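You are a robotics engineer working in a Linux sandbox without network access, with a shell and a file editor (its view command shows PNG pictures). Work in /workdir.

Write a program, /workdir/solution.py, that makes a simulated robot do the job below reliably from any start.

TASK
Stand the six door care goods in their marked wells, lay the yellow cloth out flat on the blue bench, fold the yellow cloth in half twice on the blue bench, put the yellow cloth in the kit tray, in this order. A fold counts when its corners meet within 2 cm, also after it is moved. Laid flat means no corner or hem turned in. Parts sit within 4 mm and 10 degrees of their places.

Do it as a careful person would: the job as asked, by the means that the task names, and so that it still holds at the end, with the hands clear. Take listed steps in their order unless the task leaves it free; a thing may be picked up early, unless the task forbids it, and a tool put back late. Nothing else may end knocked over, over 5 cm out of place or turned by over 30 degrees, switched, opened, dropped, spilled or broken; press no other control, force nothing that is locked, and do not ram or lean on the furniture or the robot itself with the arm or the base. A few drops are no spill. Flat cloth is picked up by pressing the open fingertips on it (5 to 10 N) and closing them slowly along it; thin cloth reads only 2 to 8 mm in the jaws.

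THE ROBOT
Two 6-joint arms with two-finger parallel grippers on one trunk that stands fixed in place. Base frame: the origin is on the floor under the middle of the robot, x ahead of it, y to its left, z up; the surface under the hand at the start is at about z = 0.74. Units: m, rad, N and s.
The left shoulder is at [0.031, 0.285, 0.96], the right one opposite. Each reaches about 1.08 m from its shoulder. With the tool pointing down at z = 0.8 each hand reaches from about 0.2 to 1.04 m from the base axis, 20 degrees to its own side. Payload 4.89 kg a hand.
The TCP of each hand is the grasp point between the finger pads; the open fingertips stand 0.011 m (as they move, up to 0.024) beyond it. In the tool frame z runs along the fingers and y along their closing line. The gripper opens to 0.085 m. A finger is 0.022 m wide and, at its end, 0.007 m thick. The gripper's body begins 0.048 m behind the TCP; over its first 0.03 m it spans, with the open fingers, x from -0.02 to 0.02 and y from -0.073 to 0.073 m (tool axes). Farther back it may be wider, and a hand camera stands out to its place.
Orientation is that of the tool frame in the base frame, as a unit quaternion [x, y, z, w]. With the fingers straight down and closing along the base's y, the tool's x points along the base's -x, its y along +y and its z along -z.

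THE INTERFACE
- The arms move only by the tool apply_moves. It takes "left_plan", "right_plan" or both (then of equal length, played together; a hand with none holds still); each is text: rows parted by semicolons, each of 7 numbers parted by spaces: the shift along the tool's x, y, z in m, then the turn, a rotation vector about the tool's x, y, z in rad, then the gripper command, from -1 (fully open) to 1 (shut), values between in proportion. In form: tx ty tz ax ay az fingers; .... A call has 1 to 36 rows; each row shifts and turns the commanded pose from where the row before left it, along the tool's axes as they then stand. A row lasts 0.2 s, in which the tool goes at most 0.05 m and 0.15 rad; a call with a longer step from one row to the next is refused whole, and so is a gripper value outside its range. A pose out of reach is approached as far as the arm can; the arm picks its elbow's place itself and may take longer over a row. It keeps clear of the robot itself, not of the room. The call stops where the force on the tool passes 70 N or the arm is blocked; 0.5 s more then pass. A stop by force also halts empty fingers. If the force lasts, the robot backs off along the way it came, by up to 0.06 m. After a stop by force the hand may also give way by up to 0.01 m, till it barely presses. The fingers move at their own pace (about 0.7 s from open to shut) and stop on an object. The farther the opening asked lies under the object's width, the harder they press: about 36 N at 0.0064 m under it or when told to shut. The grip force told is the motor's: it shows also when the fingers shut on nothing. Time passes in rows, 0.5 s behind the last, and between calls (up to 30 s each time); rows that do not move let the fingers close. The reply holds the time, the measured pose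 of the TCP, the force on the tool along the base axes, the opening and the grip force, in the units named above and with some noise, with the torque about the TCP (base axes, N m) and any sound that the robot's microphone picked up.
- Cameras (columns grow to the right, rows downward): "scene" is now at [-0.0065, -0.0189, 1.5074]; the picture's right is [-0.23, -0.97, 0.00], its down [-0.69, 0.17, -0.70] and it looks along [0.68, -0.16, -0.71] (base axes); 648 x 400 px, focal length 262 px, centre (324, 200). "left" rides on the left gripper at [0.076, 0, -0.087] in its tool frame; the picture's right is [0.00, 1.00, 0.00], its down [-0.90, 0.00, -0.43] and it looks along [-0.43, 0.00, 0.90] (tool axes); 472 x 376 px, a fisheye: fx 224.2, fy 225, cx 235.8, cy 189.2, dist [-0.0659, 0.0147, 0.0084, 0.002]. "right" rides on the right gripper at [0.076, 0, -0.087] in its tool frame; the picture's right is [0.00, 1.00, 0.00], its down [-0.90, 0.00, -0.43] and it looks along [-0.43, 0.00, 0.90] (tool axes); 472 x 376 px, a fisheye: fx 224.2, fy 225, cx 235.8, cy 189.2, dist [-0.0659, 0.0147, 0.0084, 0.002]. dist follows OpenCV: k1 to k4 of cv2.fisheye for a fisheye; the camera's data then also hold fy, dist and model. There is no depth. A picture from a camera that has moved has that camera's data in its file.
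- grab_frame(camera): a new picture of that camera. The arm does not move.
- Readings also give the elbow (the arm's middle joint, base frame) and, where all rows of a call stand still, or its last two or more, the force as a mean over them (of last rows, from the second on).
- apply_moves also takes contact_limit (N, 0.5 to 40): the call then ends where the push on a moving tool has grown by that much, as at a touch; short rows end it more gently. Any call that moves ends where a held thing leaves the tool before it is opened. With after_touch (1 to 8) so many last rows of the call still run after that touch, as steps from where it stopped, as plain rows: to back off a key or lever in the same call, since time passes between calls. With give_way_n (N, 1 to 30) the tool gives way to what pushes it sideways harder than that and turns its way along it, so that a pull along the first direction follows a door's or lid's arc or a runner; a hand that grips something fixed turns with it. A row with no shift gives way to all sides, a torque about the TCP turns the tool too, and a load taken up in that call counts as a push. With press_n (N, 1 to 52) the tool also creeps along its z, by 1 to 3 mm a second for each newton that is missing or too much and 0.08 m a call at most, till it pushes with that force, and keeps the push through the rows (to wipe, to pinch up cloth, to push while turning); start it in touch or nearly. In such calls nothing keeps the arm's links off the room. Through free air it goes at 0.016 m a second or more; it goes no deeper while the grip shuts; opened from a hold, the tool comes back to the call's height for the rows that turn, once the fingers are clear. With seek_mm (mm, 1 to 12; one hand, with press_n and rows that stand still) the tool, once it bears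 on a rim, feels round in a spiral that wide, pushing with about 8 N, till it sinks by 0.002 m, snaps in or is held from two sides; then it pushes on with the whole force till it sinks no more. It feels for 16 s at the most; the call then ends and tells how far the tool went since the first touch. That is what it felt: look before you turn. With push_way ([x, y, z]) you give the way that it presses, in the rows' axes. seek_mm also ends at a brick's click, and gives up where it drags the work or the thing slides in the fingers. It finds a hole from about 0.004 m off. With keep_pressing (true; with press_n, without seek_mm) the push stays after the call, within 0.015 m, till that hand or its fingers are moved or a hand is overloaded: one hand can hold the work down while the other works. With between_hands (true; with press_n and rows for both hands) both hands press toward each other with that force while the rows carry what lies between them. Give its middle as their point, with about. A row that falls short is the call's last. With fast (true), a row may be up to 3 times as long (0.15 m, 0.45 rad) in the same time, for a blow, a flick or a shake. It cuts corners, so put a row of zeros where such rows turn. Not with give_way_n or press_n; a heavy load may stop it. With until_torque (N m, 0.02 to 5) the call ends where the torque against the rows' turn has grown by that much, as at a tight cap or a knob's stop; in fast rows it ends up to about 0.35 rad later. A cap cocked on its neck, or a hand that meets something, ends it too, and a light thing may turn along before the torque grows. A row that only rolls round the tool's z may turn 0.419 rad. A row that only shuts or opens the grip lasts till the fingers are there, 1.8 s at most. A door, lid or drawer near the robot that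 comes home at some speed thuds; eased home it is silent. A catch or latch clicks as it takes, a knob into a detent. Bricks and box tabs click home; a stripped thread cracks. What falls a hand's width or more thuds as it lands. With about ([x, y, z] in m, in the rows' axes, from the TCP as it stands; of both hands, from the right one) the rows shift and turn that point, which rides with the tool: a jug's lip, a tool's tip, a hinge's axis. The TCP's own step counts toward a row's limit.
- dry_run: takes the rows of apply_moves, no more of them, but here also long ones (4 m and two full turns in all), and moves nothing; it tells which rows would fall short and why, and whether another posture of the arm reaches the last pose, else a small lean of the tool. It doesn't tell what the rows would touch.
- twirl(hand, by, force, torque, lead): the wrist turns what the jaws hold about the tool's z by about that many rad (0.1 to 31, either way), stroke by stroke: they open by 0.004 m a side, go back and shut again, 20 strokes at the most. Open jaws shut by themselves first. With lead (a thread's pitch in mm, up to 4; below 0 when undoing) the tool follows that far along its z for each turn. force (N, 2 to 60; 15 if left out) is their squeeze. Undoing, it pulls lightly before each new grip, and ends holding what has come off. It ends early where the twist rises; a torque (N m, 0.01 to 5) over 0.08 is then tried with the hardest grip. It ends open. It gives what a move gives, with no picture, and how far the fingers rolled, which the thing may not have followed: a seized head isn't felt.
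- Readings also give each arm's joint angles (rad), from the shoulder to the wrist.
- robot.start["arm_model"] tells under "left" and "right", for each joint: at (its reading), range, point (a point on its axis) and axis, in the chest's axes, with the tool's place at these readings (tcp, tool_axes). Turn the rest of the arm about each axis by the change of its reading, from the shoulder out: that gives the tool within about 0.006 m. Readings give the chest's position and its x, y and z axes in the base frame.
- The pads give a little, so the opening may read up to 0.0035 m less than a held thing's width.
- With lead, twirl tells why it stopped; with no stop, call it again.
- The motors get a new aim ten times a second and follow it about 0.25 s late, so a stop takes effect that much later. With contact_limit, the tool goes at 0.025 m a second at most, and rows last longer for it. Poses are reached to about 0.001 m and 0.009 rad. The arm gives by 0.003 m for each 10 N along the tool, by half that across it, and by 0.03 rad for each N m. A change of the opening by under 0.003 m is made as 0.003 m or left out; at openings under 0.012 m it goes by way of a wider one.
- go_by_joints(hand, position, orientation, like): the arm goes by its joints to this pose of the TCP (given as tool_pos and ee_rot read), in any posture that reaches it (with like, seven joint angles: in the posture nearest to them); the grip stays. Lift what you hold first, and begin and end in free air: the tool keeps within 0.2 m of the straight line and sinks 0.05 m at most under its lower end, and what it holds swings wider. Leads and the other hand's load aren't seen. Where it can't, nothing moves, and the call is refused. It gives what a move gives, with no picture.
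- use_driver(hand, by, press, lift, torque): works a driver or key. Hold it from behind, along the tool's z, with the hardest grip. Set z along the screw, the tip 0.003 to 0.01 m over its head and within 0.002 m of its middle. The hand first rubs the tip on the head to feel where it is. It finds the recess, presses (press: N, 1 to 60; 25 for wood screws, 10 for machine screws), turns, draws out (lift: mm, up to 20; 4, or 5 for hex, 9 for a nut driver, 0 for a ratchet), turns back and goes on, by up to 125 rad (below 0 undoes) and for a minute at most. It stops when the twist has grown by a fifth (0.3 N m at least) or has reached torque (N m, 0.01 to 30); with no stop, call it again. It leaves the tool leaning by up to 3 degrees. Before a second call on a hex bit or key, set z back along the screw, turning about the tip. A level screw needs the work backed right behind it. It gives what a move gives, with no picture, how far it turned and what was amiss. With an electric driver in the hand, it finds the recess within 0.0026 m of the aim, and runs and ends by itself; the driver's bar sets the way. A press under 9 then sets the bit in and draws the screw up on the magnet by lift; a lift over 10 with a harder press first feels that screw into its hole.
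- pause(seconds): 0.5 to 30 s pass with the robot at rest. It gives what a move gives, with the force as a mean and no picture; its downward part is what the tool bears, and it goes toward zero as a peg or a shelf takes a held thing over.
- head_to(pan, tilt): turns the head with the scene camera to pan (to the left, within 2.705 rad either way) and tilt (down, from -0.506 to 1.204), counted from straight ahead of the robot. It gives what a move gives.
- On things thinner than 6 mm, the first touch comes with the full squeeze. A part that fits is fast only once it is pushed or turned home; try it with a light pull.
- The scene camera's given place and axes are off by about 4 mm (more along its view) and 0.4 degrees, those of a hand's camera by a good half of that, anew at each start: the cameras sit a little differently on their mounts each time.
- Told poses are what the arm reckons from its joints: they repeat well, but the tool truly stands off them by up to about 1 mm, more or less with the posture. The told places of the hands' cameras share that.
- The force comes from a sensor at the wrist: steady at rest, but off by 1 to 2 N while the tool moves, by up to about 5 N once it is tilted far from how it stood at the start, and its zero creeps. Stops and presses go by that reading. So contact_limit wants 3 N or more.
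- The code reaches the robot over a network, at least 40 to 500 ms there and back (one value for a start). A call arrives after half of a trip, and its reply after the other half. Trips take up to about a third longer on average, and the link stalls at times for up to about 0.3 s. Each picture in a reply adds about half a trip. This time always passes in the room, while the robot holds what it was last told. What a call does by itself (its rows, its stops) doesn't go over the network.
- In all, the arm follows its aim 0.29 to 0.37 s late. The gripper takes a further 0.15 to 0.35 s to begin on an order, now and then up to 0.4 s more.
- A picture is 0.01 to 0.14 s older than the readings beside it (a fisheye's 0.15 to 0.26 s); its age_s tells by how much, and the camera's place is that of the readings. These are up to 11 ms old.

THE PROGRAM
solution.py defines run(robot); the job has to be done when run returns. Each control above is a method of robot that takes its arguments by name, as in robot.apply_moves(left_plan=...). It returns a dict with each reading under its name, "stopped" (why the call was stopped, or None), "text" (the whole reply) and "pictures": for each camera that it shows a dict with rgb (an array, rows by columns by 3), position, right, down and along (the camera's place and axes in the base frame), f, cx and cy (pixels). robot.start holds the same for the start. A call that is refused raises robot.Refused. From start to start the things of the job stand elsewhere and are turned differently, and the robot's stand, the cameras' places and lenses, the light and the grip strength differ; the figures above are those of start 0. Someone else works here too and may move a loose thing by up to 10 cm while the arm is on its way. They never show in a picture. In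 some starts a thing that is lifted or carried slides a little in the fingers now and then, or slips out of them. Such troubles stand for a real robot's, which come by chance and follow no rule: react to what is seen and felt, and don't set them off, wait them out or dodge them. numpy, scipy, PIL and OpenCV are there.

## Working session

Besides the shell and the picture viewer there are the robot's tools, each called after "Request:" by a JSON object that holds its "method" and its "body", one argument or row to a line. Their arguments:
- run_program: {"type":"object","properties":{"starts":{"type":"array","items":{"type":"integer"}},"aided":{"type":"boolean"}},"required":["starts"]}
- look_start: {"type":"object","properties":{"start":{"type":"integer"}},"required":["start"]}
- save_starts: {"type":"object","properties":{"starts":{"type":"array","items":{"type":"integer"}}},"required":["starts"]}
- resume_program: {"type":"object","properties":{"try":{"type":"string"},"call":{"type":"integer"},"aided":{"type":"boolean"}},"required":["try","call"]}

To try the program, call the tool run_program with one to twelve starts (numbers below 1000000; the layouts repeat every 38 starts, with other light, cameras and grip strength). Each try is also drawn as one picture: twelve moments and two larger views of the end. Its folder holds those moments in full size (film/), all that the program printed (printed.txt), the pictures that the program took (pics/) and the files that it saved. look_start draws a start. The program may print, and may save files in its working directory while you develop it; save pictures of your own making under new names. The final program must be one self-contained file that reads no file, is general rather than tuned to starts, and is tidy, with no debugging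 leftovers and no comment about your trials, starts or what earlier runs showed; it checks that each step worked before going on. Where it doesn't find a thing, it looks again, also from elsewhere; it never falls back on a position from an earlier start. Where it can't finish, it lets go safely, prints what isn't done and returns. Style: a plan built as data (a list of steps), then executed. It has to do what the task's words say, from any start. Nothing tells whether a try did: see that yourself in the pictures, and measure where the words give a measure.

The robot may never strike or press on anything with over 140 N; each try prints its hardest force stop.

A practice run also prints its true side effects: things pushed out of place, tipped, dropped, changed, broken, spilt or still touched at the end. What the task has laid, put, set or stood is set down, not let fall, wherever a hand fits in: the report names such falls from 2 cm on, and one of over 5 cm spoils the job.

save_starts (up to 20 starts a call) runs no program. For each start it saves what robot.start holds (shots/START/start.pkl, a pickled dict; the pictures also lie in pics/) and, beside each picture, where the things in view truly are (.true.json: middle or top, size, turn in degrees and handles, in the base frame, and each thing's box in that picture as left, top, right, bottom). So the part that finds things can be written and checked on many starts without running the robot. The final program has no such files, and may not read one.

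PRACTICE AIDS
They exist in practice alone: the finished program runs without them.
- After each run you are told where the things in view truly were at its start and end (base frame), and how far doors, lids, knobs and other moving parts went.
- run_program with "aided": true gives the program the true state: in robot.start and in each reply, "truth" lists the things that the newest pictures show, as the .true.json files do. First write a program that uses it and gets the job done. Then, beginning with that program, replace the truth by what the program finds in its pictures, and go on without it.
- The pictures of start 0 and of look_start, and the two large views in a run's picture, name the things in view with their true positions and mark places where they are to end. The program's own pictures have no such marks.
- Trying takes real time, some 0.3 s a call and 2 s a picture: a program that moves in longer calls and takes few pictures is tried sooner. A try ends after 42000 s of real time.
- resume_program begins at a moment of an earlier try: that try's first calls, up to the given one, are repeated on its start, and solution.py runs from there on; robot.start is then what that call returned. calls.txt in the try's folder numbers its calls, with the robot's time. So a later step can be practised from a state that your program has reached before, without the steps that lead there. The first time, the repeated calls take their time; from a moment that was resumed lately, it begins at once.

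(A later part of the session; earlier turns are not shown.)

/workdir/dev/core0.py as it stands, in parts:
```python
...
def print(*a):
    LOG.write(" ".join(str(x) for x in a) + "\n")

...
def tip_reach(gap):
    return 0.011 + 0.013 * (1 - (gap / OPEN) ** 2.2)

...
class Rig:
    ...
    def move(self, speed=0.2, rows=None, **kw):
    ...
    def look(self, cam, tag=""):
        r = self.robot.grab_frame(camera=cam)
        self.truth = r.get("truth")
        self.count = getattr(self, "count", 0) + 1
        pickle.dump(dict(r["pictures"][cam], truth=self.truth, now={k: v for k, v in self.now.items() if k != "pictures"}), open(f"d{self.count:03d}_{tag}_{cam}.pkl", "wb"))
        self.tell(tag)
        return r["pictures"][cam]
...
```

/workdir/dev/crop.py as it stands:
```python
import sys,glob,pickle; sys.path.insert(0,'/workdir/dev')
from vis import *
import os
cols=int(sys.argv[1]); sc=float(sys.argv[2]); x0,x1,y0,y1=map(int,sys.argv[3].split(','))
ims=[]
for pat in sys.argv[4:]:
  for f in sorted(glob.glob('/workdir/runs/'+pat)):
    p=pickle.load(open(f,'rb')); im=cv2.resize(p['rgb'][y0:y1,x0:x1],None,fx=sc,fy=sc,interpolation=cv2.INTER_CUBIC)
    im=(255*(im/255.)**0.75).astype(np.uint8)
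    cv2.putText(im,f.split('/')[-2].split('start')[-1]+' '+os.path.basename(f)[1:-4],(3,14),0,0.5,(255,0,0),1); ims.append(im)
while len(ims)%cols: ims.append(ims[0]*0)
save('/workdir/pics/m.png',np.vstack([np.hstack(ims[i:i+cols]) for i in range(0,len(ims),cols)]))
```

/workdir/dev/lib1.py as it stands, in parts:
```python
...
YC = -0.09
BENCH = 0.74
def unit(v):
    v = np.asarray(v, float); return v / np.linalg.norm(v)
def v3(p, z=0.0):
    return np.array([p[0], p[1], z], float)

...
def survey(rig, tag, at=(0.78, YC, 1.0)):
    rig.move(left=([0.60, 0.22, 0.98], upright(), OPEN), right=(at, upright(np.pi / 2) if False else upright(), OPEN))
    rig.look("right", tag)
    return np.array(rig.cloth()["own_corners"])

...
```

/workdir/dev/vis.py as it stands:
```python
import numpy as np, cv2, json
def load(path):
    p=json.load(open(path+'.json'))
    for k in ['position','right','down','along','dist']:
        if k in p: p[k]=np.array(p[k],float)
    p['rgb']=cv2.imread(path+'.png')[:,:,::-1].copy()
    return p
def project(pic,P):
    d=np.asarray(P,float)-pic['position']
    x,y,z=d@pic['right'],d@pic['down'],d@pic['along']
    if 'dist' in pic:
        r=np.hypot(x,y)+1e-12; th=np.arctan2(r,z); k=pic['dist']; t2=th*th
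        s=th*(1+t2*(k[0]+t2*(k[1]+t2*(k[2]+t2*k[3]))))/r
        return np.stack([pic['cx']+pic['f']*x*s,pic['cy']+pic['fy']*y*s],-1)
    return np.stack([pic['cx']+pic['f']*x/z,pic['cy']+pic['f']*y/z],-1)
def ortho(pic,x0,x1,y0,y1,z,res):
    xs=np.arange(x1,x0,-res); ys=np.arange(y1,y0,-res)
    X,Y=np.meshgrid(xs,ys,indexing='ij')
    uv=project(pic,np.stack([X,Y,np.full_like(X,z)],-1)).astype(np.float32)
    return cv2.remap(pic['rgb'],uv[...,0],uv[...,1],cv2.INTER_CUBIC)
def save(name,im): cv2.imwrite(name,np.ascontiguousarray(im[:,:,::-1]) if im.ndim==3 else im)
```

View /workdir/pics/m.png

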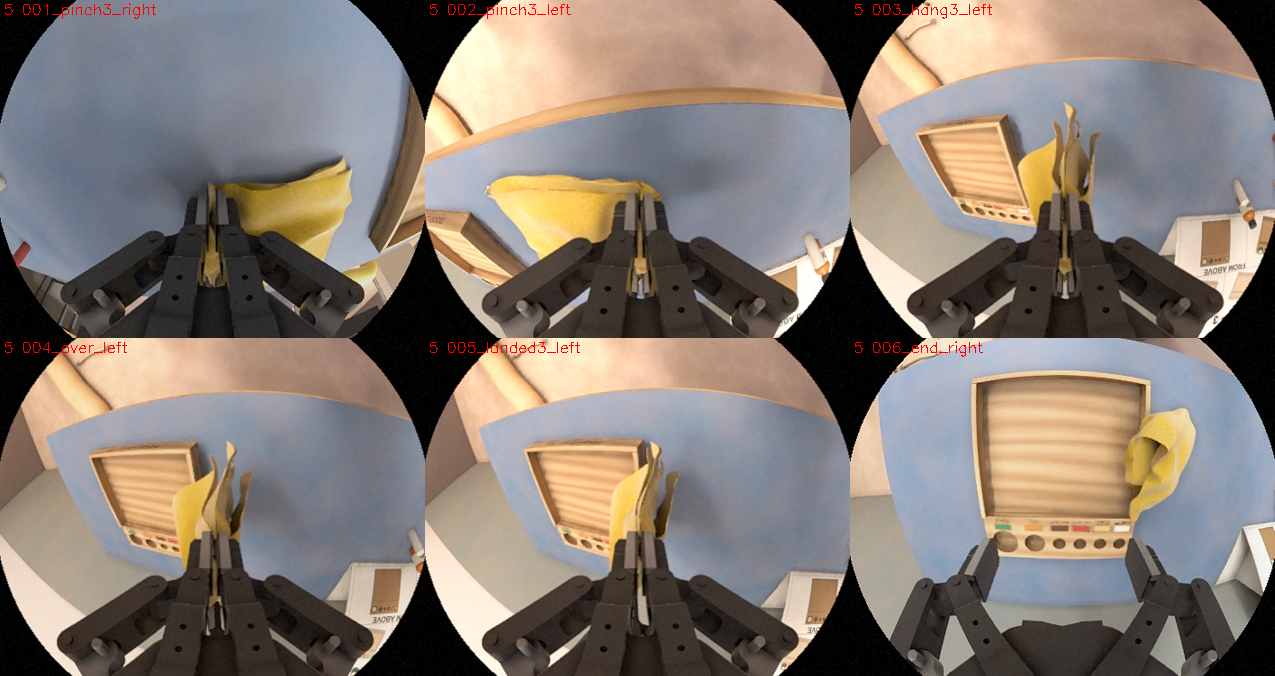

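```bash
cd /workdir
grep -n grab runs/009_start5/calls.txt | tail -8 | tr '\n' ' '
cat >> dev/lib1.py <<'EOF'

class One(Pair):
    """The right hand alone; its fingers close along n."""
    def __init__(self, rig, n):
        self.rig, self.n, self.splay = rig, unit(v3(n)), (0, 0)
    def pose(self, c, z, trail=(0, 0), gap=None):
        R = np.column_stack([np.cross(self.n, -Z), self.n, -Z])
        R = Rot.from_rotvec(np.cross(Z, v3(trail))).as_matrix() @ R
        g = self.rig.gap["right"] if gap is None else gap
        return (v3(c, z) - R[:, 2] * tip_reach(g), R, gap)
    def go(self, *way, **opt):
        return self.rig.move(right=[self.pose(*w) for w in way], **opt)
    def pinch(self, c, gap, force=7, thick=0.0):
        rig = self.rig
        self.go((c, BENCH + 0.07, (0, 0), gap), (c, BENCH + 0.005 + thick, (0, 0), gap))
        rig.move(right=(None,), rows=4, press_n=force)
        p, R = rig.aim["right"]
        rig.move(right=(p + R[:, 0] * 0.001, None, 0.0), rows=8, press_n=force)
        rig.move(right=(None,), rows=2)
EOF
cat > dev/exp9.py <<'EOF'
def run(robot):
    rig = Rig(robot)
    c = np.array([0.70, -0.088])
    P = One(rig, (0, 1))
    P.pinch(c, 0.06, thick=0.003)
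    rig.look("right", "pinch2")
    P.go((c, 0.80), (c + [0, -0.05], 0.885), (c + [0, -0.10], 0.885), speed=0.15)
    rig.look("right", "hang2"); rig.look("left", "hang2")
    P.go((c + [0, -0.09], 0.865, (0, 0.1)), (c + [0, -0.05], 0.84, (0, 0.3)), (c + [0, 0.01], 0.785, (0, 0.5)), (c + [0, 0.06], 0.762, (0, 0.65)), (c + [0, 0.075], 0.752, (0, 0.65)), speed=0.12)
    rig.look("right", "landed2")
    rig.move(right=[(None, None, 0.02), (None,), (None,), (None,), (rig.aim["right"][0] - 0.05 * rig.aim["right"][1][:, 2],)], speed=0.1)
    K = survey(rig, "fold2", (0.74, YC, 0.92))
EOF
cat dev/core0.py dev/lib1.py dev/exp9.py > solution.py
```

```text
57:57 139.2 s grab_frame 64:64 157.3 s grab_frame 68:68 164.8 s grab_frame 74:74 187.3 s grab_frame 75:75 187.6 s grab_frame 77:77 190.2 s grab_frame 79:79 193.7 s grab_frame 84:84 205.1 s grab_frame 
```

Request:
{"method": "resume_program", "body": {
  "try": "009_start5",
  "call": 68,
  "aided": true
}}

```text
start 5: the program ran to its end; ended at 186 s after 13 calls; force stops 0; side effects: none; picture: runs/012_start5/film.png
truly, at the start (base frame, m): white wax stick middle [0.793, 0.209, 0.767], turned -104.0 degrees; beige wax stick middle [0.789, 0.348, 0.767], turned -106.0 degrees; red wax stick middle [0.678, 0.265, 0.767], turned 48.0 degrees; brown wax stick middle [0.823, 0.45, 0.767], turned -98.0 degrees; door oil bottle middle [0.838, 0.254, 0.78], turned 2.0 degrees; green wax tin middle [0.717, 0.356, 0.757], turned -126.0 degrees; yellow cloth middle [0.799, -0.073, 0.757], its own corners [[0.697, -0.037, 0.741], [0.706, -0.121, 0.749], [0.876, -0.061, 0.741], [0.825, 0.031, 0.741]], 30% lying open; blue bench top [0.84, -0.08, 0.74], turned -90.0 degrees; kit tray top [0.762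, -0.33, 0.746], turned -90.0 degrees; kit tray middle [0.795, -0.33, 0.755], turned -90.0 degrees
truly, at the end (base frame, m): white wax stick middle [0.793, 0.209, 0.767], turned -104.0 degrees; beige wax stick middle [0.789, 0.348, 0.767], turned -106.0 degrees; red wax stick middle [0.678, 0.265, 0.767], turned 48.0 degrees; brown wax stick middle [0.823, 0.45, 0.767], turned -98.0 degrees; door oil bottle middle [0.838, 0.254, 0.78], turned 2.0 degrees; green wax tin middle [0.717, 0.356, 0.757], turned -126.0 degrees; yellow cloth middle [0.704, -0.088, 0.756], its own corners [[0.655, -0.018, 0.741], [0.688, -0.206, 0.754], [0.634, -0.142, 0.763], [0.671, -0.11, 0.742]], 26% lying open; blue bench top [0.84, -0.08, 0.74], turned -90.0 degrees; kit tray top [0.762, -0.427, 0.746], turned -89.0 degrees; kit tray middle [0.795, -0.426, 0.755], turned -89.0 degrees; care kit leaflet middle [0.986, 0.307, 0.873], turned -88.0 degrees
```

```bash
cd /workdir; d=$(ls -d runs/* | tail -1); cut -c1-170 $d/log.txt | sed 's/ F=/ F/; s/  */ /g' | grep -v " l \[" ; python3 dev/crop.py 5 0.8 50,420,0,376 "$(basename $d)/d*.pkl"; tail -1 $d/calls.txt
```

```text
 t=166.8 r [ 0.7 -0.0882 0.7653] err [ 0. -0.2 -0.7] 0.54 w=0.0601 F[-0.5 0.3 0.4] g=0.1 (5s)
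 t=168.4 r [ 0.701 -0.0879 0.7598] err [ 1. 0.1 -6.2] 0.54 w=0.0605 F[-2.6 -0.8 9.2] g=2.3 {'press_n': 7} (12s)
 t=173.6 r [ 0.7007 -0.0882 0.7655] err [ 0.7 -0.3 5.7] 0.34 w=0.0099 F[ 0.1 -1. 7.7] g=32.9 {'press_n': 7} (31s)
 t=174.7 r [ 0.7007 -0.0882 0.7655] err [0. 0. 0.] 0.00 w=0.0099 F[ 0.1 -0.7 7.6] g=33.0 (8s)
CLOTH pinch2 ([[0.629, 0.044, 0.741], [0.631, -0.21, 0.754], [0.659, -0.219, 0.753], [0.657, 0.024, 0.755]], 0.769, 0.43)
 t=177.4 r [ 0.699 -0.1885 0.9053] err [-1. -0.5 -3.7] 0.16 w=0.0099 F[-0.6 0.2 -0.2] g=32.7 (14s)
CLOTH hang2 ([[0.692, -0.049, 0.742], [0.637, -0.217, 0.754], [0.664, -0.195, 0.742], [0.661, -0.151, 0.771]], 0.896, 0.22)
CLOTH hang2 ([[0.692, -0.049, 0.742], [0.637, -0.217, 0.754], [0.66, -0.193, 0.742], [0.661, -0.151, 0.771]], 0.896, 0.22)
 t=181.1 r [0.6997 0.0018 0.7705] err [-0.3 0.3 -0.6] 0.34 w=0.0099 F[-0.9 0.4 -1. ] g=32.6 (19s)
CLOTH landed2 ([[0.655, -0.018, 0.741], [0.689, -0.205, 0.754], [0.634, -0.141, 0.764], [0.671, -0.11, 0.742]], 0.789, 0.25)
 t=183.5 r [0.7004 0.0082 0.7801] err [ 0.4 -23.6 -30.8] 0.24 w=0.0201 F[-0.7 0.3 -1.2] g=0.1 {'right hand out of reach, approached as far as the arm can': 'row 5 (r
 t=185.2 r [ 0.7402 -0.0901 0.92 ] err [ 0.2 -0.1 0. ] 0.28 w=0.0853 F[-0.5 0.5 -0.2] g=0.0 (6s)
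CLOTH fold2 ([[0.655, -0.018, 0.741], [0.688, -0.206, 0.754], [0.634, -0.142, 0.763], [0.671, -0.11, 0.742]], 0.788, 0.26)
81 185.4 s grab_frame
```

View /workdir/pics/m.png

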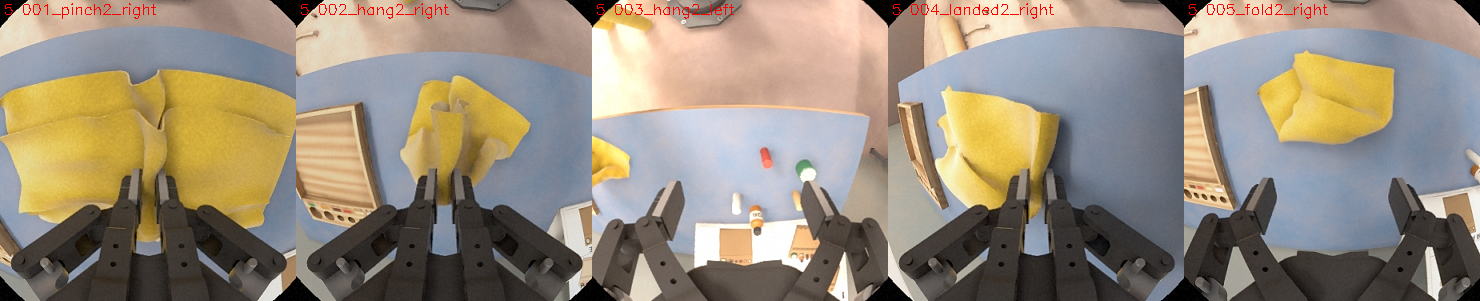

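```bash
cd /workdir
mkdir -p src; cat > src/a_view.py <<'EOF'
"""Packs the door care kit: six goods into their wells, then the cloth, spread, folded twice and laid in the tray."""
import cv2
import numpy as np
from scipy import ndimage, optimize
from scipy.spatial.transform import Rotation as Rot

HANDS = ("left", "right")
SIDE = {"left": 1, "right": -1}
X, Y, Z = np.eye(3)
OPEN = 0.085
BENCH = 0.74


class Trouble(Exception):
    """A step did not do what it should."""


def unit(v):
    return np.asarray(v, float) / np.linalg.norm(v)


def at(xy, z=0.0):
    return np.array([xy[0], xy[1], z], float)


def across(v):
    """The level direction a quarter turn to the left of v."""
    return np.array([-v[1], v[0]])


def heading(angle):
    return np.array([np.cos(angle), np.sin(angle)])


class View:
    """A picture with its camera's geometry."""

    def __init__(self, pic):
        self.rgb = np.ascontiguousarray(pic["rgb"][..., :3]).astype(np.float32)
        self.origin = np.array(pic["position"], float)
        self.axes = np.array([pic["right"], pic["down"], pic["along"]], float)
        self.focal = np.array([pic["f"], pic.get("fy", pic["f"])], float)
        self.centre = np.array([pic["cx"], pic["cy"]], float)
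        self.dist = None if pic.get("dist") is None else np.array(pic["dist"], float)

    def pixels(self, points):
        q = (np.asarray(points, float) - self.origin) @ self.axes.T
        if self.dist is None:
            return self.centre + self.focal * q[..., :2] / np.maximum(q[..., 2:], 1e-6)
        r = np.linalg.norm(q[..., :2], axis=-1, keepdims=True) + 1e-12
        angle = np.arctan2(r, q[..., 2:])
        return self.centre + self.focal * q[..., :2] / r * angle * np.polyval([*self.dist[::-1], 1], angle ** 2)

    def sample(self, points, image=None):
        """The picture's colours at an array of points (two or more leading axes)."""
        uv = self.pixels(points).astype(np.float32)
        flat = uv.reshape(len(uv), -1, 2)
        found = cv2.remap(self.rgb if image is None else image, flat[..., 0], flat[..., 1], cv2.INTER_LINEAR)
        return found.reshape(uv.shape[:-1] + found.shape[2:])


def grid(x0, x1, y0, y1, z, step):
    gx, gy = np.meshgrid(np.arange(x0, x1, step), np.arange(y0, y1, step), indexing="ij")
    return np.stack([gx, gy, np.full_like(gx, z)], -1)


class Outline:
    """The cloth's silhouette on a level plane."""
    STEP = 0.001

    def __init__(self, view, z, box=(0.52, 1.09, -0.60, 0.40)):
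        points = grid(*box, z, self.STEP)
        r, g, b = np.moveaxis(cv2.GaussianBlur(view.sample(points), (0, 0), 1.0), -1, 0)
        yellow = ((np.minimum(r, g) - b) / (np.maximum(r, g) + 12) > 0.36) & (g > 0.62 * r) & (r > 0.9 * g)
        yellow = ndimage.binary_opening(yellow, iterations=2)
        labels, count = ndimage.label(ndimage.binary_closing(yellow, iterations=3))
        if not count:
            raise Trouble("the cloth is not in view")
        self.mask = ndimage.binary_fill_holes(labels == 1 + np.argmax(np.bincount(labels.ravel())[1:]))
        self.inside = points[self.mask][:, :2]
        self.area = self.mask.sum() * self.STEP ** 2
        self.middle = self.inside.mean(0)
        rim = max(cv2.findContours(self.mask.astype(np.uint8), cv2.RETR_EXTERNAL, cv2.CHAIN_APPROX_NONE)[0], key=len)[:, 0]
        self.rim = points[rim[:, 1], rim[:, 0], :2]

    def farthest(self, way):
        return self.rim[np.argmax(self.rim @ way)]
EOF
cat > dev/t_heap.py <<'EOF'
import sys,glob,pickle; sys.path.insert(0,'dev'); sys.path.insert(0,'src')
from vis import *
from a_view import *
ims=[]
for f in sorted(glob.glob('runs/006_start*/d*heap*')):
    p=pickle.load(open(f,'rb'))
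    t=[t for t in p['truth'] if t['name']=='yellow cloth'][0]
    o=Outline(View(p),0.75); cx,cy=o.middle
    r=0.00115
    im=ortho(p,cx-0.15,cx+0.15,cy-0.14,cy+0.14,0.75,r)[:260,:243].copy()
    px=lambda q:(int((cy+0.14-q[1])/r),int((cx+0.15-q[0])/r))
    for q in o.rim: im[px(q)[1]%260,px(q)[0]%243]=(255,255,255)
    for i,c in enumerate(t['own_corners']):
        cv2.circle(im,px(c),2,[(255,0,0),(0,160,0),(0,0,255),(0,0,0)][i],-1)
    near=o.inside[o.inside[:,0]<o.inside[:,0].min()+0.06].mean(0)
    ax=unit(near-o.middle); u=-across(ax)
    end=o.rim[o.rim@ax>(o.rim@ax).max()-0.05]
    for s in (1,-1):
        w=unit(ax+s*u); q=end[np.argmax(end@w)]
        cv2.circle(im,px(q),4,(255,0,255),1)
        print(np.round((q-t['own_corners'][s<0][:2])*1000),end=' ')
    print(round(o.area/0.29**2,2),t['lies_open'])
    ims.append(im)
save('pics/m.png',np.vstack([np.hstack(ims[:6]),np.hstack(ims[6:])]))
EOF
python3 dev/t_heap.py
```

```text
[-9. 12.] [4. 7.] 0.29 0.31
[-13.  21.] [ 6. -1.] 0.23 0.27
[ 0. -5.] [7. 7.] 0.22 0.26
[-15.  11.] [9. 2.] 0.31 0.32
[16.  4.] [10.  4.] 0.28 0.32
[2. 2.] [ 8. -1.] 0.29 0.3
[-8. 13.] [3. 0.] 0.25 0.3
[ 7. -5.] [11.  6.] 0.24 0.27
[ 8. 28.] [11.  3.] 0.26 0.29
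[-4.  3.] [13.  2.] 0.33 0.36
[ 2. -3.] [10.  4.] 0.27 0.3
[ 1. -7.] [ 8. -5.] 0.25 0.3
```

View /workdir/pics/m.png

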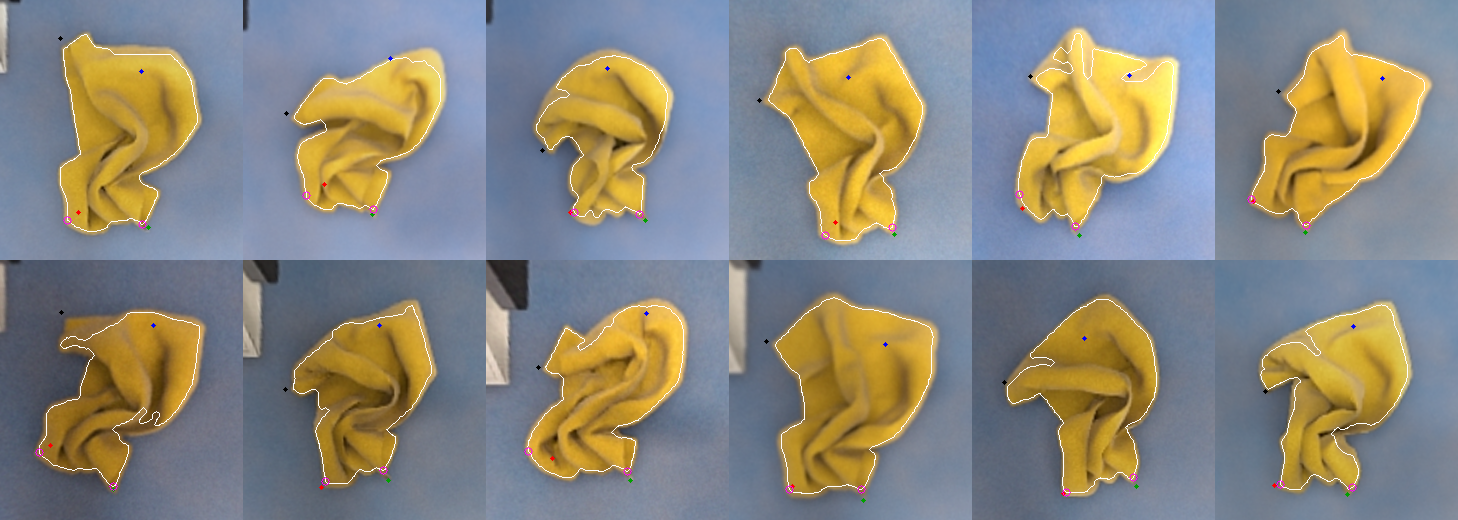

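```bash
cd /workdir; cat > dev/t_col.py <<'EOF'
import sys,glob,pickle; sys.path.insert(0,'dev'); sys.path.insert(0,'src')
from vis import *
from a_view import *
for f in sorted(glob.glob('runs/006_start*/d*heap*')):
    p=pickle.load(open(f,'rb')); v=View(p)
    o=Outline(v,0.75)
    P=grid(0.52,1.09,-0.6,0.4,0.75,0.001); im=v.sample(P)
    m=ndimage.binary_erosion(ndimage.binary_closing(o.mask,iterations=15),iterations=5)
    b=ndimage.binary_dilation(o.mask,iterations=50)&~ndimage.binary_dilation(o.mask,iterations=25)
    bench=np.median(im[b],0)
    w=v.sample(grid(0.68,0.84,-0.52,-0.34,0.746,0.002)).reshape(-1,3)
    fl=v.sample(grid(0.53,0.57,-0.2,0.1,0.74,0.002)).reshape(-1,3)
    def c(x): 
        x=x/bench*[115,135,170]; return (np.minimum(x[:,0],x[:,1])-x[:,2])/(np.maximum(x[:,0],x[:,1])+12)
    print(bench,np.median(im[m],0),np.median(w,0),'cloth',np.percentile(c(im[m]),[1,10,50]).round(2),'wood',np.percentile(c(w),[50,99]).round(2),'floor',np.percentile(c(fl),[50,99]).round(2),'bench',np.percentile(c(im[b]),[50,95]).round(2))
EOF
python3 dev/t_col.py
```

```text
[122.5     136.06006 159.42188] [190.08594  149.70117   48.335938] [226.125  186.3081 136.375 ] cloth [0.33 0.39 0.52] wood [0.18 0.21] floor [0.   0.07] bench [-0.39 -0.33]
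[135.98047 148.98242 179.76953] [210.14941  166.44824   59.648438] [237.6875  195.92773 148.28125] cloth [0.2  0.36 0.48] wood [0.17 0.2 ] floor [0.   0.06] bench [-0.37 -0.31]
[125. 145. 178.] [194.64844  155.625     55.756836] [236.90625 190.05469 142.23145] cloth [0.3  0.37 0.47] wood [0.18 0.2 ] floor [0.   0.07] bench [-0.36 -0.3 ]
[131.2002  149.24658 169.34375] [209.1211  163.4668   49.81836] [238.43164 189.98438 131.63965] cloth [0.32 0.39 0.5 ] wood [0.18 0.21] floor [0.   0.08] bench [-0.36 -0.3 ]
[133.21973 155.6875  196.11426] [235.84766  190.96875   73.711914] [254.15625 218.      168.27832] cloth [0.3  0.36 0.47] wood [0.19 0.21] floor [0.   0.07] bench [-0.39 -0.3 ]
[131.16406 140.56934 154.49219] [211.7539  161.03271  49.24707] [246.125    184.7417   120.117676] cloth [0.32 0.41 0.51] wood [0.2  0.22] floor [0.   0.09] bench [-0.38 -0.32]
[ 88.33203   97.859375 118.041016] [154.52734  112.634766  33.125   ] [208.34668 150.9375  101.73828] cloth [0.33 0.4  0.5 ] wood [0.22 0.24] floor [0.02 0.12] bench [-0.31 -0.23]
[ 95.41211 106.46094 122.76172] [151.8125   115.609375  34.512695] [212.      159.4375  105.34375] cloth [0.29 0.37 0.51] wood [0.21 0.24] floor [0.02 0.11] bench [-0.36 -0.28]
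[121.18457 133.04297 152.18652] [193.38477 146.78125  47.875  ] [232.8086  173.29688 117.30078] cloth [0.3  0.38 0.48] wood [0.19 0.22] floor [0.   0.08] bench [-0.39 -0.29]
[106.75928 120.87891 141.73633] [175.125    135.90527   41.402344] [222.36523 170.39941 117.01514] cloth [0.35 0.39 0.5 ] wood [0.2  0.22] floor [0.01 0.1 ] bench [-0.36 -0.26]
[100.53125 113.07324 132.1289 ] [167.38086  129.19238   37.784668] [199.42041 154.37793 105.68945] cloth [0.31 0.41 0.52] wood [0.2  0.23] floor [0.01 0.1 ] bench [-0.36 -0.29]
[115.9375  130.37695 149.92773] [194.875   158.21094  53.65625] [207.57617 168.1875  118.75   ] cloth [0.27 0.36 0.48] wood [0.18 0.21] floor [0.   0.07] bench [-0.39 -0.32]
```

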